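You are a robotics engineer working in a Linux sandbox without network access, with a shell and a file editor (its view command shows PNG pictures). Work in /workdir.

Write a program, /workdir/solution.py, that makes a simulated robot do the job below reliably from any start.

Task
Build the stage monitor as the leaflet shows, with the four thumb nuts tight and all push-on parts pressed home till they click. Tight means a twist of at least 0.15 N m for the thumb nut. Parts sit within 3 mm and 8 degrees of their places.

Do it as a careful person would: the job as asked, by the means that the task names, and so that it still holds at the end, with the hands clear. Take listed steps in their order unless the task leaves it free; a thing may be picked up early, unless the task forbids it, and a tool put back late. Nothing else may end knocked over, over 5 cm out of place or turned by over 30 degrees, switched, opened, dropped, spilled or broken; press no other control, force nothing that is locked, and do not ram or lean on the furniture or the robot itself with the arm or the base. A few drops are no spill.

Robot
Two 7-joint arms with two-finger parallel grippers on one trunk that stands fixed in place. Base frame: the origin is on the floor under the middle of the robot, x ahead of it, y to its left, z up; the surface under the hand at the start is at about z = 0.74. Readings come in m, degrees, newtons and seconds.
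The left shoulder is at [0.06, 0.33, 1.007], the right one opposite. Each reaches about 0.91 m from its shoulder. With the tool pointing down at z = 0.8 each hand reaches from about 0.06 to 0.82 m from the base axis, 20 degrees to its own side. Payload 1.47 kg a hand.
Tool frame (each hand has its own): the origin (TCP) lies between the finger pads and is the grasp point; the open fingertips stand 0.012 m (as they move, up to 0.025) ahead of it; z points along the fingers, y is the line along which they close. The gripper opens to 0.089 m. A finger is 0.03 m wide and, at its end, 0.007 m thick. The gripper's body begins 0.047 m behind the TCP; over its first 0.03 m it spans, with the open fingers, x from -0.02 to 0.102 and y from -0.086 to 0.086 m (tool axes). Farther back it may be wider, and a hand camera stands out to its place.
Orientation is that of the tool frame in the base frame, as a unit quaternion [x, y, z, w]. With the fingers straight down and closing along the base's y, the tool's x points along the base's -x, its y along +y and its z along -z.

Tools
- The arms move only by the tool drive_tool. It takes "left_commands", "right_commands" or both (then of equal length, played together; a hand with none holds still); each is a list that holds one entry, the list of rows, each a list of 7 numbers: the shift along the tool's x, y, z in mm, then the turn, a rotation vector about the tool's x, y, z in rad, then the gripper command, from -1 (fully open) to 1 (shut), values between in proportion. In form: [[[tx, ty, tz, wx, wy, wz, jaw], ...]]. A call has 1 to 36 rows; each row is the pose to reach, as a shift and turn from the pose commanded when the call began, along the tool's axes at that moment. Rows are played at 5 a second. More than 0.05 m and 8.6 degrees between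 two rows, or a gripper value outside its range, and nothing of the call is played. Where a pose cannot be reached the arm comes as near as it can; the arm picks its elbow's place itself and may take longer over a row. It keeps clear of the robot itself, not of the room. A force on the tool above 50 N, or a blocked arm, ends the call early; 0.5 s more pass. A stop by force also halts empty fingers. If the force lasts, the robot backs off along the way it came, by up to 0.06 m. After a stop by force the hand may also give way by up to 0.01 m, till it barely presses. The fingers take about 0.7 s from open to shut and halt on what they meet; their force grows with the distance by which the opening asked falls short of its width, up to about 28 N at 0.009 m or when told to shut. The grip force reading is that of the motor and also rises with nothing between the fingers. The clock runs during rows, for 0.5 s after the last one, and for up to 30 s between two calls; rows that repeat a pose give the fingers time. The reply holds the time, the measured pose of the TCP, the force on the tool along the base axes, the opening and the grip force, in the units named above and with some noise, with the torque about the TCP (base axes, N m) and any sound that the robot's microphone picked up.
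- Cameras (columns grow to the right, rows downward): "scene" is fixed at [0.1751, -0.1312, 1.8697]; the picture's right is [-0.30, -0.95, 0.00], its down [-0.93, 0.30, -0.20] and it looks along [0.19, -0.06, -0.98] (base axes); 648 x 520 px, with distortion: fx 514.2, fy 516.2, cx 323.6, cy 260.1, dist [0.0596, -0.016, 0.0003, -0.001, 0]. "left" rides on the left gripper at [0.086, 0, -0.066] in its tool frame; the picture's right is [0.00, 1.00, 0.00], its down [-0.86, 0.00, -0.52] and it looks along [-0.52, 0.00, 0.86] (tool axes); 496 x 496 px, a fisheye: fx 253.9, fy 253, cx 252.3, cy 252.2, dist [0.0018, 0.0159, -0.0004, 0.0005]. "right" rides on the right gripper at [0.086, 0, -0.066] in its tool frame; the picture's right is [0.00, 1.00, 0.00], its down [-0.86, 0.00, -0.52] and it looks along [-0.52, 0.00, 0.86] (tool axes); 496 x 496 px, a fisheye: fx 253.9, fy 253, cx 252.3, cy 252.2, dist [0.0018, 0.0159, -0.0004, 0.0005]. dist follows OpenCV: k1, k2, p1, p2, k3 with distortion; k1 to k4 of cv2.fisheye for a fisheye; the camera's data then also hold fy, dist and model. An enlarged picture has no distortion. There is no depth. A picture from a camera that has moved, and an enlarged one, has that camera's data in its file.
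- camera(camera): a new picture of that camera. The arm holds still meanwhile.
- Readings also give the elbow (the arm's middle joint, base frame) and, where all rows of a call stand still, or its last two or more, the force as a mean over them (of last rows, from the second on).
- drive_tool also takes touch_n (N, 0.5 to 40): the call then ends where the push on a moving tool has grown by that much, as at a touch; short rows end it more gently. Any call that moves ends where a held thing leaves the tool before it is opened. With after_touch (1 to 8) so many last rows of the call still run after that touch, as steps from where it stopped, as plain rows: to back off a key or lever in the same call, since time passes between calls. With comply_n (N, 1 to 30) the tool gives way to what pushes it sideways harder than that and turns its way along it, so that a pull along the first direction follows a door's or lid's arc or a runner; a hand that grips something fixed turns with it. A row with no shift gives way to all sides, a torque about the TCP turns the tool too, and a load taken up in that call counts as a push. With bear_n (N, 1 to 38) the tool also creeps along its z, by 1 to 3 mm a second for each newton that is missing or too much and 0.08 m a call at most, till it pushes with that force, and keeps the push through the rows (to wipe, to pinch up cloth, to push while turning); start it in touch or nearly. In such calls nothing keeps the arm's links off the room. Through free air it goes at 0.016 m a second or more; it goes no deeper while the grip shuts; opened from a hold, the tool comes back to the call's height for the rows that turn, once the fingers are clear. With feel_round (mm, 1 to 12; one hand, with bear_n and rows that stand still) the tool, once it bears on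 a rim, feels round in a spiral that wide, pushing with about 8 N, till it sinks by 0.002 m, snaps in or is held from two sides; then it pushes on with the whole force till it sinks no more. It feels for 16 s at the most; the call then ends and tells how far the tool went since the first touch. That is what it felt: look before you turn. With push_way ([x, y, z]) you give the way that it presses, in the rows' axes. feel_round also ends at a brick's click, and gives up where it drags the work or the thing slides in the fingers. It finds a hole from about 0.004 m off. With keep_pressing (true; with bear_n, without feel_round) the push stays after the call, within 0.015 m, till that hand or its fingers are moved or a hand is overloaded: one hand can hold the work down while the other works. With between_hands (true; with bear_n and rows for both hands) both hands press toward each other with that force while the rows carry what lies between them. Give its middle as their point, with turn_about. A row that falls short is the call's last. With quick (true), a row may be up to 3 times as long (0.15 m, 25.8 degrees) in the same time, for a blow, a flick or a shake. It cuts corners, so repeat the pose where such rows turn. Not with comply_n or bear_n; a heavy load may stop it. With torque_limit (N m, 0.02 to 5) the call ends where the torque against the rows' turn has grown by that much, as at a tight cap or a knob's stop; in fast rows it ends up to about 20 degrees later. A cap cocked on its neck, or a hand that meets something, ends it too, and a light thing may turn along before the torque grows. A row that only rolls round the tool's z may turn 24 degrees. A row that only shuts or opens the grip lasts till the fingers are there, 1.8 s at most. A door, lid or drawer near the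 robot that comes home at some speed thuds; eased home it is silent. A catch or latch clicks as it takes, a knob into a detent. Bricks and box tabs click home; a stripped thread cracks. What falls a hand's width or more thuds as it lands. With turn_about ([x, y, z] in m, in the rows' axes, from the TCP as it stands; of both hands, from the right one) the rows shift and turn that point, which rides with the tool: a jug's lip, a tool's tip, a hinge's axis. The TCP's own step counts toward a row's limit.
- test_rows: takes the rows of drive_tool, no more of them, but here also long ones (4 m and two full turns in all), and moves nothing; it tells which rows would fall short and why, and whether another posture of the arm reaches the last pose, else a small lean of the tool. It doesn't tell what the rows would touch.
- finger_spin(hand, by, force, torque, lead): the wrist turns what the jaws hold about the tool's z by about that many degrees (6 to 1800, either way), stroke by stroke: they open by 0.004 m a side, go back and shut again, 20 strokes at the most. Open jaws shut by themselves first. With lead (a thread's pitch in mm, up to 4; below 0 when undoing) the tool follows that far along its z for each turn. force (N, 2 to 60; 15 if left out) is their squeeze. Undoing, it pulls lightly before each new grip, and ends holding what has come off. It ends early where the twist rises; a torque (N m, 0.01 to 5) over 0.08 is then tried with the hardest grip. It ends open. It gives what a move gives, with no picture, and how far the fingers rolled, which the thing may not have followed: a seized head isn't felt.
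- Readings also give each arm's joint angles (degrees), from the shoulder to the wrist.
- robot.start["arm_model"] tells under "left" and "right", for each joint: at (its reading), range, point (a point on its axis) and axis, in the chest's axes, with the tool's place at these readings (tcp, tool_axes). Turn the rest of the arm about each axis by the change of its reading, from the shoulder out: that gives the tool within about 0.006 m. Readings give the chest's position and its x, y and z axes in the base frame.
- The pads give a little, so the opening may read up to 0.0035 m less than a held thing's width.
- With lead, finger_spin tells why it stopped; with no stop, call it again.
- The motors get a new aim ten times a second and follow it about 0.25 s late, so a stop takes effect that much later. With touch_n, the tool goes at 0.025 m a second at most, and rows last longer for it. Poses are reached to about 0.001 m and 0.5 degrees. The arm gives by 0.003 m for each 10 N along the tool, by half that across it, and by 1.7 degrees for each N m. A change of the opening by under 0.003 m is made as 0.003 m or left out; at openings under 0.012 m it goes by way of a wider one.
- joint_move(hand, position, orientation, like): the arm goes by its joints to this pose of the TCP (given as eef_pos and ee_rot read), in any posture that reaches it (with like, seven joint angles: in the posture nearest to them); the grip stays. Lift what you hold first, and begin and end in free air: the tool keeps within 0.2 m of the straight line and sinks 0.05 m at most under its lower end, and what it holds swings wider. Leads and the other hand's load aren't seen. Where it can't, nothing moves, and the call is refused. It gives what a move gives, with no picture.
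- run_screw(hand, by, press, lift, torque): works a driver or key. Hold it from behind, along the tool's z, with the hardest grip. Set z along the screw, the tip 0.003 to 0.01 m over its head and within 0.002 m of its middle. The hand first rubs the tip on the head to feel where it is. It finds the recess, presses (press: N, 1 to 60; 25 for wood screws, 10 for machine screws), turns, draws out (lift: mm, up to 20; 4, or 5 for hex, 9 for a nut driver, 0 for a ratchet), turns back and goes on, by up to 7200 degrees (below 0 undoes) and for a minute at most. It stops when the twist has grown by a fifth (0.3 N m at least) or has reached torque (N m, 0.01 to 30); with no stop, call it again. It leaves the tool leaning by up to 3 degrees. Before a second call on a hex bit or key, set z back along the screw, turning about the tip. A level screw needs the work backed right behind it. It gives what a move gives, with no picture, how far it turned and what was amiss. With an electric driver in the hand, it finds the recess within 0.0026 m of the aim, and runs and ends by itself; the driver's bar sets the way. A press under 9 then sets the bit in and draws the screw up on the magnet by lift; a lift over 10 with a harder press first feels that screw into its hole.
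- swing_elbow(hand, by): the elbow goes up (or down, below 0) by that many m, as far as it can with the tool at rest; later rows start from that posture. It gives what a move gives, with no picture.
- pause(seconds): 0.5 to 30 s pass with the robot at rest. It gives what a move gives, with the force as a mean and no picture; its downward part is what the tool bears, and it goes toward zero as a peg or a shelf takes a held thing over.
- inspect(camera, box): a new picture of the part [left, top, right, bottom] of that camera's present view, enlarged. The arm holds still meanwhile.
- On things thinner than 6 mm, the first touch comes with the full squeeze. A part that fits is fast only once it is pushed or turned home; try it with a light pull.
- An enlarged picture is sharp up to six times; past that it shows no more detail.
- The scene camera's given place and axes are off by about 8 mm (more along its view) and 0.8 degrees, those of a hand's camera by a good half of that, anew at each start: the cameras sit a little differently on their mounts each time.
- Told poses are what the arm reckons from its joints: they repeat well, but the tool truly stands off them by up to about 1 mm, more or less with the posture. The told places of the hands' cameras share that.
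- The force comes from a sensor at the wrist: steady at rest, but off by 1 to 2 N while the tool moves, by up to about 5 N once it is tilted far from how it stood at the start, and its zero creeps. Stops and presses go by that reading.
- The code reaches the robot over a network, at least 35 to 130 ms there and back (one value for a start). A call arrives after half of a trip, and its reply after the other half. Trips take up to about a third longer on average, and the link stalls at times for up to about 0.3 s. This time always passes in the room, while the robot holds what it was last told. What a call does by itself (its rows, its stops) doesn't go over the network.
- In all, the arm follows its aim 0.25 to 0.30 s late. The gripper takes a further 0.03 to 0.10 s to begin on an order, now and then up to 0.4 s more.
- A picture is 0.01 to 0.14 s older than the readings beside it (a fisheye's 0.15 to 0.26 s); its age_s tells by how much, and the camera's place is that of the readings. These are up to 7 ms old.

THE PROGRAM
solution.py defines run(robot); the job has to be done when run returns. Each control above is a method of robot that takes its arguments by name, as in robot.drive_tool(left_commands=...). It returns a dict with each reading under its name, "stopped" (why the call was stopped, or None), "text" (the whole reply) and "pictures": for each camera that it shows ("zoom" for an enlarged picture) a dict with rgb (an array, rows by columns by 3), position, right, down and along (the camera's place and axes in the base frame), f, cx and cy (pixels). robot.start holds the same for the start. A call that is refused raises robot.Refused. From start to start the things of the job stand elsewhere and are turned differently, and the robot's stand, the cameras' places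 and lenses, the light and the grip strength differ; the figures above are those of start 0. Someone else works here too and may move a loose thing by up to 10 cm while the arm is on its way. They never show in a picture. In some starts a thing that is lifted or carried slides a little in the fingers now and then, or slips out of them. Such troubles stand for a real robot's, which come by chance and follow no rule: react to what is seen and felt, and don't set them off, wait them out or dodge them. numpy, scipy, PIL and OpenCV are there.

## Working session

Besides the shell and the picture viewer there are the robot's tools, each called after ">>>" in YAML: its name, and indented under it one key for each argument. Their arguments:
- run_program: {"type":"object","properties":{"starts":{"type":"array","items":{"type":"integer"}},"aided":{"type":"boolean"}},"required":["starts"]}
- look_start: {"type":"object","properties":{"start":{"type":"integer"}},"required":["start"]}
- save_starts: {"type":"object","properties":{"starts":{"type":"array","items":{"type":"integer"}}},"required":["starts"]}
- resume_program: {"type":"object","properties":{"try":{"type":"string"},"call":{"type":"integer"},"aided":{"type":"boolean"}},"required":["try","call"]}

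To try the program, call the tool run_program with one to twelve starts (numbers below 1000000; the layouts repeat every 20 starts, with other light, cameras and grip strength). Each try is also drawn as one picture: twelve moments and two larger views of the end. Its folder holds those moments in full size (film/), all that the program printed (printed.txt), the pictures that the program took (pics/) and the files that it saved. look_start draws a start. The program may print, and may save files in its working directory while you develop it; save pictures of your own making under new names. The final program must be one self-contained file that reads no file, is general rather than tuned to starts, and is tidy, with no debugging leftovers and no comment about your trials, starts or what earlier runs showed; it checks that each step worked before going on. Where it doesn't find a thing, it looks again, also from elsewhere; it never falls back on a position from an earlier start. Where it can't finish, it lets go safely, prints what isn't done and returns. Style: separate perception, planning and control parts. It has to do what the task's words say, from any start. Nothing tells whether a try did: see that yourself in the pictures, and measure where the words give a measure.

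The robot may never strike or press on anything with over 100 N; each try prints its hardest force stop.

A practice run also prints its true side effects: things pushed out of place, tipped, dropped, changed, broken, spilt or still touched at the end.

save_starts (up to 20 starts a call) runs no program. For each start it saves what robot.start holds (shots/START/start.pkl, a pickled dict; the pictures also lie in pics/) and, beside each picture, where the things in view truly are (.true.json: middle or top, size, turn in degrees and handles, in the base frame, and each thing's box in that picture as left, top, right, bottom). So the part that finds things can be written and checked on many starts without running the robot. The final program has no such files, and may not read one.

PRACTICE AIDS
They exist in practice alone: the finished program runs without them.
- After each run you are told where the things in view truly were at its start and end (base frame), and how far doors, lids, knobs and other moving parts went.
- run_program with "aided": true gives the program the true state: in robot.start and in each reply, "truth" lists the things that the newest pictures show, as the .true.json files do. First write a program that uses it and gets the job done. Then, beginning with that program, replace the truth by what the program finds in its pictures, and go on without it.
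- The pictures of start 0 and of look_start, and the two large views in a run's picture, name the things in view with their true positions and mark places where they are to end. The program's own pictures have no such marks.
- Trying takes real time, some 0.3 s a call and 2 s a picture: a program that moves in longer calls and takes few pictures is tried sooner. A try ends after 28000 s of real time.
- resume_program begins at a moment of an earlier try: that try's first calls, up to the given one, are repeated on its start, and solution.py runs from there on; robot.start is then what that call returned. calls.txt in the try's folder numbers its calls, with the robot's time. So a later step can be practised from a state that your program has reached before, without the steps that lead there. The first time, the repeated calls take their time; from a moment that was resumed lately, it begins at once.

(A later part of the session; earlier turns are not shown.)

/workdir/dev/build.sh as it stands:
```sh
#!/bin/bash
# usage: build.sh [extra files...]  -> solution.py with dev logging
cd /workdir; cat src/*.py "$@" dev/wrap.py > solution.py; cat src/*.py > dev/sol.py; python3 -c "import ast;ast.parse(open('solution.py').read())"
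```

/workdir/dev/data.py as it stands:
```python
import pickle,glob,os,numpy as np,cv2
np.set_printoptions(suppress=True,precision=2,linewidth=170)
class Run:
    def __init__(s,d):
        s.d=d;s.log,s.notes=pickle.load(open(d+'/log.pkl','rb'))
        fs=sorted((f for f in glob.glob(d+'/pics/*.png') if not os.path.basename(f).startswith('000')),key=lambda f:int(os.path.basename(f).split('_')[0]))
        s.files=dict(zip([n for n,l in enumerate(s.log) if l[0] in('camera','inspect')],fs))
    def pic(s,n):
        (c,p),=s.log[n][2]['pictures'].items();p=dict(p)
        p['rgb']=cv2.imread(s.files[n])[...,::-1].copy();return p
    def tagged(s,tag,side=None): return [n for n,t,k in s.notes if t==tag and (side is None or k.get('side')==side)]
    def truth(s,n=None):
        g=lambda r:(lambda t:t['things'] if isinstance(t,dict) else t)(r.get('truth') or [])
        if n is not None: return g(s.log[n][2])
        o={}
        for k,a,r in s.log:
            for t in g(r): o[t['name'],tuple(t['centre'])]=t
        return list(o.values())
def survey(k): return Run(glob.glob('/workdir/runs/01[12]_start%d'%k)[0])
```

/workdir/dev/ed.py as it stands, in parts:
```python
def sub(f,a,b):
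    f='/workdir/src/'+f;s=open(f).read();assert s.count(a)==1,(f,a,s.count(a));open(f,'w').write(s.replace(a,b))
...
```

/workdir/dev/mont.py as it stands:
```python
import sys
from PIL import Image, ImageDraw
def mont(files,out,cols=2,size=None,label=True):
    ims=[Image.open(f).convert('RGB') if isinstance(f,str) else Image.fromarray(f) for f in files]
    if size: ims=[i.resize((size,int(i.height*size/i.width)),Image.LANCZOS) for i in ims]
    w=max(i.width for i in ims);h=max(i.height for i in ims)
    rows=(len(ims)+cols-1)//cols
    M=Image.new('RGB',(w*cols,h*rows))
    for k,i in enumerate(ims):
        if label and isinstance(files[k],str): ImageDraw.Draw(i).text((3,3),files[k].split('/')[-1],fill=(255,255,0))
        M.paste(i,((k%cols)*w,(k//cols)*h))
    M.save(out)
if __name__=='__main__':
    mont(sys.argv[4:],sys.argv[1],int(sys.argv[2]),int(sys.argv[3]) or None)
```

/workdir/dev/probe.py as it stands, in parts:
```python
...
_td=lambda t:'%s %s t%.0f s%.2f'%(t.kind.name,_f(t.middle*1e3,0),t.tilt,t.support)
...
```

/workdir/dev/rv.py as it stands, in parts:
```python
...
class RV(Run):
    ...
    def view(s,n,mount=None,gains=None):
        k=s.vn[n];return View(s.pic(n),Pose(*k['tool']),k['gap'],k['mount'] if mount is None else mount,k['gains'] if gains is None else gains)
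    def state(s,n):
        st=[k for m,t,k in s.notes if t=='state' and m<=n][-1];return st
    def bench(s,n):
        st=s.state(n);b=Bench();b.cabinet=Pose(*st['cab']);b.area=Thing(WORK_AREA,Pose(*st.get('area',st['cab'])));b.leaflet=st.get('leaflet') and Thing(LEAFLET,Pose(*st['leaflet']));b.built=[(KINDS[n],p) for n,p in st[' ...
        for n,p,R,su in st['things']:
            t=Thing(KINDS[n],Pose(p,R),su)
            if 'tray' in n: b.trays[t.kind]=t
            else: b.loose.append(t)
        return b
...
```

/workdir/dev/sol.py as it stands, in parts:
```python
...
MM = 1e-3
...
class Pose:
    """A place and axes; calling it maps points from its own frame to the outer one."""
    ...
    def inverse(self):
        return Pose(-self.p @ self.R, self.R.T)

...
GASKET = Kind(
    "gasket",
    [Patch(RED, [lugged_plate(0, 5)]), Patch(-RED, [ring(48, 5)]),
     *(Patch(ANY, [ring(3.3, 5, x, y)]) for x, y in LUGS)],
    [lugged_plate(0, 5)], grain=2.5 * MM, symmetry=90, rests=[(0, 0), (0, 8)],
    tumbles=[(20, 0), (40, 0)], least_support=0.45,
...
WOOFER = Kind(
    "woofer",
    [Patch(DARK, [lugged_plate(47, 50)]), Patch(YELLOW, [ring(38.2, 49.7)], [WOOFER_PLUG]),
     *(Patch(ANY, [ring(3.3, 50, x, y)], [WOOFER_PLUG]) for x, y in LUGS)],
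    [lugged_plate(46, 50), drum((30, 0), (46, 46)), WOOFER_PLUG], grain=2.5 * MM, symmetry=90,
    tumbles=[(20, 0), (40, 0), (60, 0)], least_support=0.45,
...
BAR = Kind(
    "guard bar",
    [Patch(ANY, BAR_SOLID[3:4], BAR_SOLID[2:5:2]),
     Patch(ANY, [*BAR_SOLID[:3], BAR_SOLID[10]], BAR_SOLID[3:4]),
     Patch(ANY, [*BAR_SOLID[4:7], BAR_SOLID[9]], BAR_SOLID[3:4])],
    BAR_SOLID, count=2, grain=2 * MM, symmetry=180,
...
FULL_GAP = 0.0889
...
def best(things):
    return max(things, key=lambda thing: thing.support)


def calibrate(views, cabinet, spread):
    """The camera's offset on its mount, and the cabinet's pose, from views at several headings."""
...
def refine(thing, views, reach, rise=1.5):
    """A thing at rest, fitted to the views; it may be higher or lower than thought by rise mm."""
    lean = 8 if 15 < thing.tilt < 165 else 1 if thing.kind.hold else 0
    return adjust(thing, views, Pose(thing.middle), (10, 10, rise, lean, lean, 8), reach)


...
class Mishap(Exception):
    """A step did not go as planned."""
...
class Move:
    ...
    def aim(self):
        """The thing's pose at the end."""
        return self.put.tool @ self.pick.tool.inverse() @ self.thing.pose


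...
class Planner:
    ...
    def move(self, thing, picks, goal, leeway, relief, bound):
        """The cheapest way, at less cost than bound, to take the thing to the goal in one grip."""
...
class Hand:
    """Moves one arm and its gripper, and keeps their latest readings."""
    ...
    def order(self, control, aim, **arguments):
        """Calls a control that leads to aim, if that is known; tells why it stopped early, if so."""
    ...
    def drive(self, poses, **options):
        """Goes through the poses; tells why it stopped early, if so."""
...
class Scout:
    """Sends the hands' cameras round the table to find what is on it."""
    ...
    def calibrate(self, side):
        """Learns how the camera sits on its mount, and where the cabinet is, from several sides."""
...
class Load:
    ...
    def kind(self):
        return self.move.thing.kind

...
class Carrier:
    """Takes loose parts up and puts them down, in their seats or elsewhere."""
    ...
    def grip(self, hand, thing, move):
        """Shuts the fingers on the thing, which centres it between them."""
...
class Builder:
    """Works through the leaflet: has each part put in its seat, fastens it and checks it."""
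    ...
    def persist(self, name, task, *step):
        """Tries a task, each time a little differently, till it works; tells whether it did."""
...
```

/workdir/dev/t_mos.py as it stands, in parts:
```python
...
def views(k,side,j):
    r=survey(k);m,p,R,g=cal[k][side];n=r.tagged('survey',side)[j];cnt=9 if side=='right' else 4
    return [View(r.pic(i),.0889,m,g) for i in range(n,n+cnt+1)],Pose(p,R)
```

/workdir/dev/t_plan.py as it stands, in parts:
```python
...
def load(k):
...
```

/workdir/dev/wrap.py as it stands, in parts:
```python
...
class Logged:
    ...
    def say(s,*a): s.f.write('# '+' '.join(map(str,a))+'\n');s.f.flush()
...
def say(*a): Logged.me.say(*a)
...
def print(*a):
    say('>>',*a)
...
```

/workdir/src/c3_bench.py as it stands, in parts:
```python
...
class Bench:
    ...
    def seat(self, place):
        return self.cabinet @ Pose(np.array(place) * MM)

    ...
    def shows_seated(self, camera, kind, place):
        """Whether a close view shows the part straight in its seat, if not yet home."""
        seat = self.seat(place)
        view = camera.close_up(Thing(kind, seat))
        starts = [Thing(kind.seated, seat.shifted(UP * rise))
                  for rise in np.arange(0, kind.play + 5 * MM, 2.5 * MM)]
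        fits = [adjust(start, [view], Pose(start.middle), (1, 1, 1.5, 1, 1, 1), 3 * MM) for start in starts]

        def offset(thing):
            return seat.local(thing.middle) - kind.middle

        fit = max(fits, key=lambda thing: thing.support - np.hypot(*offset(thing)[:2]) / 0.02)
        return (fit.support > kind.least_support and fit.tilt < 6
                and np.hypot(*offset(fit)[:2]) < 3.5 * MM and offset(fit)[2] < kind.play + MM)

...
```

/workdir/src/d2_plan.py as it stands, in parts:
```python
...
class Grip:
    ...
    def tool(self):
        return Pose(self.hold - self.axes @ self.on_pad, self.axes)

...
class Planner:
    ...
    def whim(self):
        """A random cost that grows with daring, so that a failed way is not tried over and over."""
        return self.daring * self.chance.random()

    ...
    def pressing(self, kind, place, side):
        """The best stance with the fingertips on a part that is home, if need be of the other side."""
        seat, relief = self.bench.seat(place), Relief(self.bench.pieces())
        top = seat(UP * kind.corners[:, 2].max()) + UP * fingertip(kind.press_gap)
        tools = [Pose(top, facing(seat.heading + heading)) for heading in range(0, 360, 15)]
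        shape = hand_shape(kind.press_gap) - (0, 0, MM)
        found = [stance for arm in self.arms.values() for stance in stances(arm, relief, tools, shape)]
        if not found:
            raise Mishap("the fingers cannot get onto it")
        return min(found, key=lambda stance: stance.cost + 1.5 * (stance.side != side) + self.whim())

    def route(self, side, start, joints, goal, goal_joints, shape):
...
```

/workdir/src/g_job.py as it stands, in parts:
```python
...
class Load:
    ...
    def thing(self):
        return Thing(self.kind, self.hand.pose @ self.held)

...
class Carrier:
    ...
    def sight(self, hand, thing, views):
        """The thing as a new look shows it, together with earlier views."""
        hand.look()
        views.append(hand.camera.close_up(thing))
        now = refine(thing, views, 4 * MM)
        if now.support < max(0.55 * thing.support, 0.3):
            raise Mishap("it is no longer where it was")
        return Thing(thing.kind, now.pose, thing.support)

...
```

View /tmp/a.png

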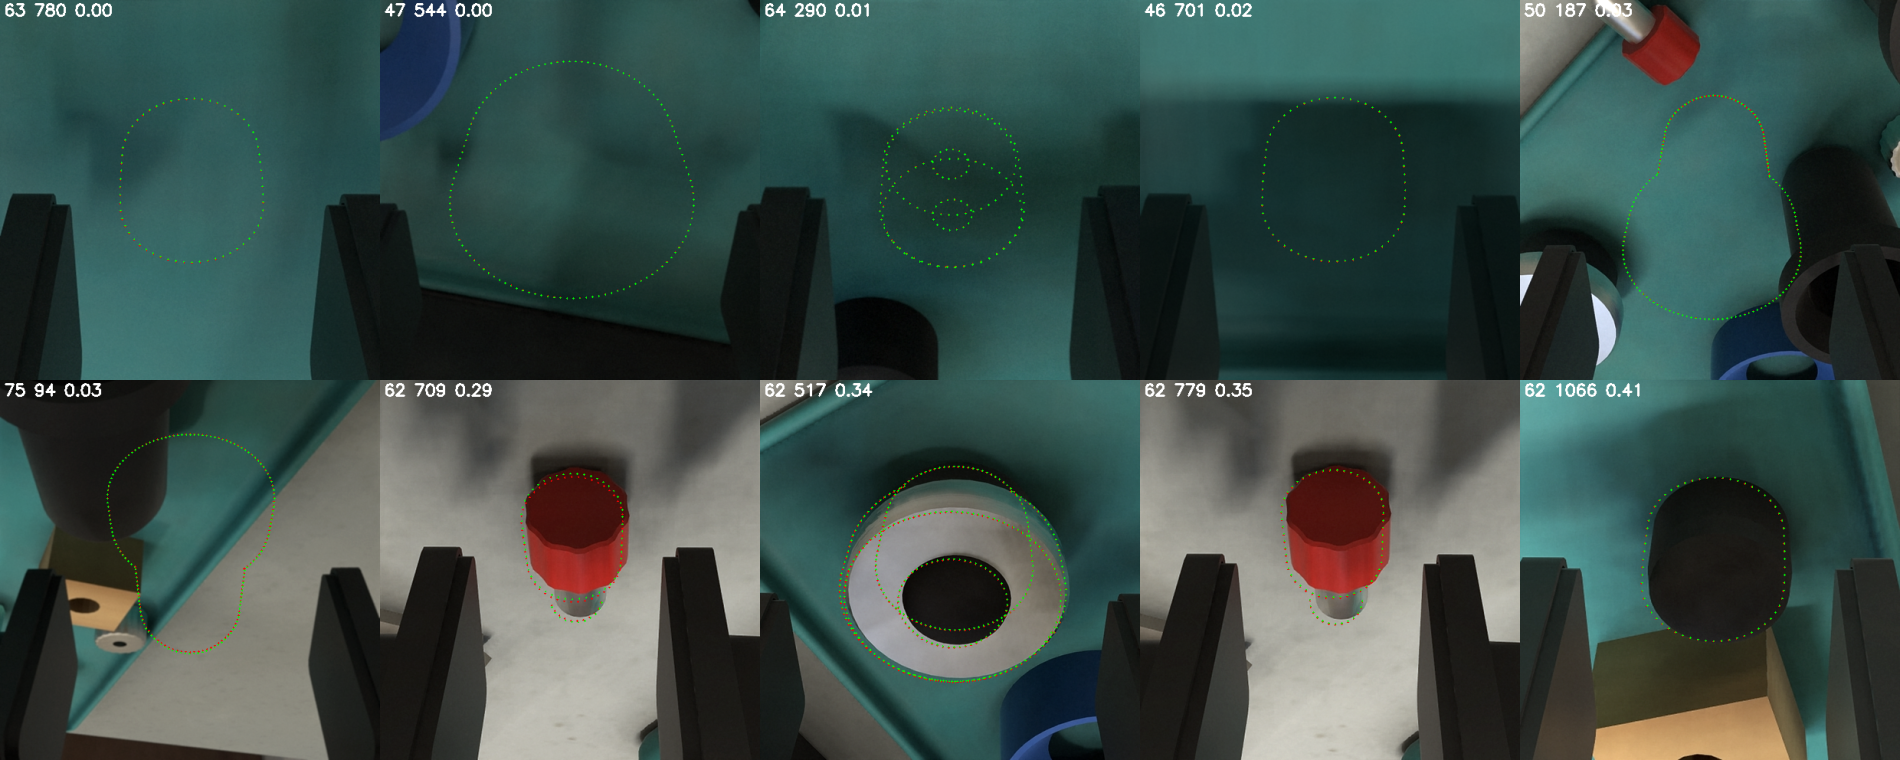

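```bash
cd /workdir; grep -a "^# calib" runs/019_start*/log.txt | cut -c11-200; cd dev; cat > t_cal.py <<'EOF'
from rv import *
import sys
for s in sys.argv[1:]:
    r=RV('019_start'+s);zs=[n for n in sorted(r.vn) if r.log[n][0]=='inspect']
    b=r.bench(400);st=r.state(400)
    for side in('right','left'):
        Z=[r.view(n,np.zeros(6)) for n in zs if r.log[n][1]['camera']==side and not np.any(r.vn[n]['mount'])]
        m,cab,su=calibrate(Z,Pose(b.area.pose.p,b.area.pose.R),.01);d=m-st['hands'][side][0]
        print(s,side[0],len(Z),'d',d[:3]*1e3,np.degrees(d[3:]),'cab',cab.p*1e3,'%.2f'%cab.heading,'%.2f %.2f'%(su.min(),su.mean()))
EOF
./py t_cal.py 60 62 63 64 68 69 71 72 73
```

```text
tart60/log.txt:# calib [3.4 5.2 7.8] [-0.08 0.11 -0.45] [439.9 -204.3 840.0] 0.11 [1.00 0.94 1.00 0.91 1.00 0.94 0.94 0.81 1.00 0.95]
tart60/log.txt:# calib [-6.3 -1.3 7.3] [0.30 -0.03 0.29] [440.3 -205.1 840.0] 0.07 [1.00 0.94 1.00 0.91 1.00 0.95 0.97 1.00 1.00 0.93]
tart62/log.txt:# calib [5.0 0.5 -9.6] [0.59 -0.05 -0.25] [438.9 -203.9 840.0] 0.12 [0.99 0.95 1.00 0.94 1.00 0.96 0.97 0.98 1.00 0.96]
tart62/log.txt:# calib [1.4 -5.4 6.5] [0.01 0.12 0.16] [439.2 -205.2 840.0] 0.11 [1.00 0.94 1.00 0.95 1.00 0.95 1.00 1.00 1.00 0.90]
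tart63/log.txt:# calib [-1.9 3.0 1.2] [0.59 -0.23 0.16] [488.9 -205.7 840.0] -0.20 [1.00 0.95 1.00 0.93 1.00 0.98 1.00 1.00 1.00 0.96]
tart63/log.txt:# calib [0.0 -2.0 -1.8] [-0.05 0.16 -0.19] [489.6 -205.2 840.0] 0.04 [1.00 0.95 1.00 0.98 1.00 1.00 1.00 1.00 1.00 0.93]
tart64/log.txt:# calib [-1.9 0.7 -10.0] [-0.12 0.23 0.36] [439.9 -254.6 840.0] 0.00 [1.00 0.94 0.96 0.93 1.00 0.94 1.00 1.00 1.00 0.96]
tart64/log.txt:# calib [-1.0 0.2 -1.7] [-0.02 0.00 0.36] [440.2 -254.3 840.0] 0.10 [1.00 0.96 1.00 0.96 1.00 1.00 1.00 1.00 1.00 0.93]
tart68/log.txt:# calib [-2.2 -0.8 -5.9] [-0.34 0.55 0.20] [439.8 -155.2 840.0] 0.22 [0.98 0.95 1.00 0.93 1.00 0.95 1.00 1.00 1.00 0.91]
tart68/log.txt:# calib [-0.8 3.9 -2.6] [-0.18 0.50 -0.22] [439.4 -155.7 840.0] 0.03 [1.00 0.95 1.00 0.93 1.00 0.95 1.00 1.00 0.96 0.89]
tart69/log.txt:# calib [-3.8 -2.2 0.4] [-0.33 -0.35 -0.18] [540.0 -204.9 840.0] -0.05 [1.00 0.95 1.00 0.93 1.00 0.99 1.00 1.00 1.00 0.94]
tart69/log.txt:# calib [0.6 -1.3 5.4] [-0.05 -0.15 0.35] [539.9 -205.4 840.0] -0.14 [1.00 0.96 1.00 0.96 1.00 1.00 1.00 1.00 1.00 0.93]
tart71/log.txt:# calib [-1.2 -0.9 6.2] [0.28 -0.03 0.00] [440.3 -155.2 840.0] -0.15 [1.00 0.95 1.00 0.96 1.00 0.99 1.00 0.98 1.00 0.95]
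tart71/log.txt:# calib [3.7 -1.0 7.2] [-0.18 0.12 -0.50] [440.1 -155.0 840.0] 0.01 [1.00 0.95 1.00 0.96 1.00 0.98 0.98 0.98 1.00 0.95]
tart72/log.txt:# calib [-2.3 3.2 -7.0] [-0.15 -0.47 0.44] [439.5 -204.5 840.0] -0.03 [1.00 0.93 0.98 0.94 1.00 0.97 0.94 0.97 0.95 0.89]
tart72/log.txt:# calib [-3.1 2.7 -8.8] [-0.25 0.36 0.27] [441.5 -204.4 840.0] 0.04 [0.99 0.95 0.99 0.94 1.00 0.99 0.98 0.99 1.00 0.94]
tart73/log.txt:# calib [-4.1 -2.1 0.3] [0.06 0.11 -0.51] [439.1 -304.3 840.0] 0.24 [1.00 0.95 1.00 0.91 1.00 0.97 1.00 1.00 1.00 0.93]
tart73/log.txt:# calib [-0.4 5.4 -9.4] [0.12 0.01 -0.43] [440.1 -305.5 840.0] 0.05 [1.00 0.98 0.99 0.96 0.99 1.00 1.00 1.00 0.99 0.91]
tart74/log.txt:# calib [-3.5 -0.7 1.6] [0.30 0.12 -0.15] [440.4 -204.7 840.0] 0.03 [1.00 0.95 1.00 0.94 1.00 0.98 1.00 1.00 1.00 0.96]
tart74/log.txt:# calib [-5.4 -3.3 1.1] [-0.42 0.09 0.22] [441.2 -204.3 840.0] 0.00 [1.00 0.93 0.99 0.88 1.00 0.94 0.97 0.93 1.00 0.91]
tart75/log.txt:# calib [-1.2 -6.0 -1.7] [0.26 -0.19 0.28] [440.3 -305.1 840.0] -0.02 [1.00 0.96 1.00 0.96 1.00 0.99 0.99 0.99 0.99 0.95]
tart75/log.txt:# calib [-4.1 -1.8 3.6] [0.22 -0.41 -0.44] [440.1 -304.8 840.0] 0.08 [1.00 0.99 1.00 1.00 0.99 1.00 0.94 0.95 1.00 0.93]
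tart78/log.txt:# calib [2.1 3.4 6.6] [-0.36 -0.38 0.24] [490.4 -254.8 840.0] 0.20 [1.00 0.97 1.00 0.96 1.00 0.95 1.00 1.00 1.00 0.92]
tart78/log.txt:# calib [-0.4 -0.9 5.7] [-0.20 0.01 -0.16] [490.6 -255.0 840.0] 0.08 [1.00 0.95 1.00 0.97 1.00 0.95 1.00 1.00 1.00 0.96]
60 r 10 d [ 0.03 -0.01 -0.06] [-0.01 -0.01 -0.  ] cab [ 439.87 -204.3   840.  ] 0.11 0.80 0.97
60 l 10 d [-0.06 -0.04 -0.02] [-0.01  0.01 -0.  ] cab [ 440.33 -205.07  840.  ] 0.09 0.97 0.99
62 r 10 d [ 0.02 -0.02 -0.05] [-0.01 -0.01 -0.  ] cab [ 438.92 -203.87  840.  ] 0.13 0.97 0.99
62 l 10 d [-0.02 -0.01 -0.01] [-0.    0.    0.01] cab [ 439.24 -205.15  840.  ] 0.11 0.95 0.99
63 r 10 d [ 0.02  0.08 -0.04] [ 0.01 -0.01  0.  ] cab [ 488.9 -205.7  840. ] -0.20 0.99 1.00
63 l 10 d [-0.03 -0.01 -0.03] [-0.01  0.    0.  ] cab [ 489.6  -205.23  840.  ] 0.04 0.99 1.00
64 r 10 d [ 0.16  0.04 -0.02] [ 0.   -0.03  0.01] cab [ 439.91 -254.56  840.  ] -0.02 0.97 1.00
64 l 10 d [ 0.03 -0.01 -0.05] [-0.01 -0.01  0.01] cab [ 440.24 -254.31  840.  ] 0.10 0.99 1.00
68 r 10 d [ 0.18  0.01 -0.03] [ 0.   -0.04  0.02] cab [ 439.84 -155.19  840.  ] 0.20 0.96 0.99
68 l 10 d [ 0.07  0.01 -0.04] [-0.   -0.02  0.01] cab [ 439.38 -155.68  840.  ] 0.03 0.95 0.99
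69 r 10 d [-0.   -0.03  0.02] [-0.   -0.    0.01] cab [ 539.97 -204.87  840.  ] -0.05 0.99 1.00
69 l 10 d [ 0.03  0.01 -0.04] [ 0.   -0.01  0.01] cab [ 539.93 -205.34  840.  ] -0.16 0.99 1.00
71 r 10 d [ 0.08  0.   -0.02] [-0.   -0.02  0.  ] cab [ 440.33 -155.15  840.  ] -0.15 0.98 1.00
71 l 10 d [ 0.08  0.01 -0.03] [-0.   -0.02  0.  ] cab [ 440.09 -155.01  840.  ] 0.00 0.97 0.99
72 r 10 d [-0.03  0.04  0.  ] [0.01 0.   0.  ] cab [ 439.52 -204.47  840.  ] -0.03 0.93 0.97
72 l 10 d [-0.05  0.01  0.  ] [ 0.    0.01 -0.01] cab [ 441.51 -204.35  840.  ] 0.06 0.98 1.00
73 r 10 d [ 0.02 -0.02 -0.03] [-0.01 -0.   -0.  ] cab [ 439.08 -304.27  840.  ] 0.25 0.98 0.99
73 l 10 d [-0.05  0.02 -0.03] [-0.    0.01 -0.01] cab [ 440.08 -305.49  840.  ] 0.06 0.97 0.99
```

```bash
cd /workdir/dev && cat > /tmp/e1.py <<'EOF'
from ed import *
sub('g_job.py','''        now = refine(thing, views, 4 * MM)
        if now.support < max''','''        now = refine(thing, views, 4 * MM)
        if now.support < 0.7 * thing.support:
            now = best([now, refine(now, views[-1:], 3 * MM, rise=0.3)])
        if now.support < max''')
sub('g_job.py','"""The thing as a new look shows it, together with earlier views."""','"""The thing as a new look shows it, together with earlier views if they agree."""')
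sub('c3_bench.py','(1, 1, 1.5, 1, 1, 1), 3 * MM)','(2, 2, 1.5, 1, 1, 1), 4 * MM)')
sub('d2_plan.py','''        return min(found, key=lambda stance: stance.cost + 1.5 * (stance.side != side) + self.whim())
''','''
        def cost(stance):
            narrow = kind is BAR and abs(stance.tool.R[:, 0] @ seat.R[:, 0]) > 0.75  # they might roll off
            return stance.cost + 1.5 * (stance.side != side) + 3 * narrow + self.whim()

        return min(found, key=cost)
''')
EOF
./py /tmp/e1.py; cd ..; grep -a -B6 -A3 "held thing left" runs/019_start62/log.txt | cut -c1-210 | head -30; awk '/>> woofer/{f=1} f&&/^#/' runs/019_start62/log.txt | cut -c1-150 | head -12; grep -a -l "left the tool\|slipped" runs/*/log.txt
```

```text
216 354 l drive p [495.3, 145.0, 856.3] h91 t0 F [0, 0, 0] gap 32.0 {'touch_n': 8}  
217 355 r pause p [300.4, -634.0, 1050.2] h-180 t0 F [0, 0, 1] gap 34.0 {'seconds': 0.5}  
# sight woofer [214, 219] s0.76 [-0.1 -0.0 -0.2] [-0.1 0.1 -0.0] at [495.5 145.0 782.5] t0
220 359 l drive p [495.4, 145.3, 822.0] h91 t0 F [0, 0, 0] gap 32.0 {'touch_n': 5}  
#    feel 5 short -0.4 side [-0.0 0.4] 
221 360 l drive p [495.6, 145.2, 822.2] h91 t0 F [-1, 0, 1] gap 22.1   
222 362 l drive p [468.3, 5.9, 917.5] h90 t0 F [0, 0, 0] gap 0.0  stopped in row 7 (left hand): the held thing left the tool; the commanded pose is now the measured one 
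# >> woofer: the left hand's move ended early: stopped in row 7 (left hand): the held thing left the tool; the commanded pose is now the measured one
# LETGO woofer [468 6 878] t0 s1.00 above aim 41.9
223 364 l drive p [468.4, 5.7, 917.1] h90 t0 F [-1, 0, 0] gap 32.0   
224 366 l drive p [468.0, 5.5, 957.7] h90 t0 F [-1, 0, 1] gap 32.0 {'touch_n': 15}  
# >> woofer: the left hand's move ended early: stopped in row 7 (left hand): the held thing left the tool; the commanded pose is now the measured one
# LETGO woofer [468 6 878] t0 s1.00 above aim 41.9
# ==== woofer (0, 62, -41) call 224 t 366
# study woofer [477 51 783] t0 s0.87 [240, 244, 248] -> woofer [477 51 784] t3 s0.90 9.5s
# admit woofer [477 51 784] t3 s0.90
# search [0.47 0.01 0.74] 48s missing [] weak ['guard bar [507 238 754] t105 s0.58']
# PICK l [477 51 784] t3 c0.4(g0.0 p0.1 u0.1) gap32 h77/75 t3/0 lift0.0
# sight woofer [253] s0.87 [-0.1 0.6 0.4] [-0.2 -0.2 0.0] at [477.3 51.3 784.0] t3
# sight woofer [253, 258] s0.88 [-0.0 -0.1 -0.4] [-0.4 0.0 -0.0] at [477.3 51.2 783.5] t3
#    feel 5 short -0.2 side [0.2 0.4] 
# sight_cabinet cabinet [264] s0.91 [-0.7 0.2 -0.2] [0.0 0.0 0.0] at [438.9 -205.0 798.3] t0
# sight_cabinet cabinet [264] s0.91 [-0.8 0.2 -0.1] [0.0 0.0 0.0] at [438.8 -205.0 798.4] t0
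runs/016_start1/log.txt
runs/016_start7/log.txt
runs/017_start20/log.txt
runs/017_start21/log.txt
runs/017_start22/log.txt
runs/017_start29/log.txt
runs/017_start30/log.txt
runs/017_start32/log.txt
runs/017_start38/log.txt
runs/018_start40/log.txt
runs/018_start47/log.txt
runs/018_start52/log.txt
runs/018_start53/log.txt
runs/018_start54/log.txt
runs/018_start58/log.txt
runs/019_start62/log.txt
```

```bash
cd /workdir/dev && cat > drop.py <<'EOF'

# ---------------------------------------------------------------- dev: forced drops
_D=dict(armed=False,step=None,rng=None)
_lower=Carrier.lower
def _lower2(c,pose,joints):
    if _D['rng'] is None: _D['rng']=np.random.default_rng(int(abs(Logged.me.start['left_eef_pos'][0]*1e4+Logged.me.start['right_eef_pos'][1]*1e7)))
    key=len(c.bench.built),c.load.kind.name
    if key!=_D['step']:
        _D['step']=key
        if _D['rng'].random()<DROP_P.get(c.load.kind.name,.6): _D['armed']=c.load
    return _lower(c,pose,joints)
Carrier.lower=_lower2
_follow=Hand.follow
def _follow2(h,poses):
    load,_D['armed']=_D['armed'],False
    if not load: return _follow(h,poses)
    cut=min(int(_D['rng'].integers(3,13)),len(poses)-1);poses=poses[:cut+1]
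    steps=[h.aim.inverse()@p for p in poses];jaw=float(np.clip(1-2*(load.move.grip.width+.006)/FULL_GAP,-1,1))
    rows=[[*(s.p/MM).tolist(),*Rotation.from_matrix(s.R).as_rotvec().tolist(),1. if i<cut-1 else jaw] for i,s in enumerate(steps)]
    h.order('drive_tool',poses[-1],**{h.side+'_commands':[rows]})
    h.drive([h.aim]*2)
    say('DROPPED',_td(load.thing),'row',cut,'gap %.1f'%(h.gap*1e3))
    raise Mishap('dropped on purpose')
Hand.follow=_follow2
def _build(s):
    if not s.persist("looking round",s.scout.get_bearings): return
    for step in list(s.to_do):
        if _tm.time()-Logged.me.w0>WALL: return say('OUT OF TIME')
        t=Logged.me.t
        if s.persist(step[0].name,s.fit,*step): s.to_do.remove(step);say('STEP OK',step[0].name,'%.0f'%(Logged.me.t-t))
        else:
            say('STEP FAILED',step[0].name,'%.0f'%(Logged.me.t-t));s.persist('letting go',s.stand_clear)
            if step not in s.bench.built:
                if step[0] in (GASKET,WOOFER): return
                step[0].count-=1
Builder.build=_build
_find=Scout.find
def _find2(s,*a):
    if _tm.time()-Logged.me.w0>WALL+300: raise Mishap('out of time')
    return _find(s,*a)
Scout.find=_find2
EOF
cat > /tmp/x.py <<'EOF'
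Builder.TRIES=5;WALL=6300;DROP_P={'gasket':.8,'woofer':.7,'tweeter':.8,'horn':.8,'fuse':.8,'level knob':.8,'thumb nut':.5,'bumper':.5}
EOF
./build.sh dev/probe.py dev/drop.py /tmp/x.py
```

```text
(no output)
```

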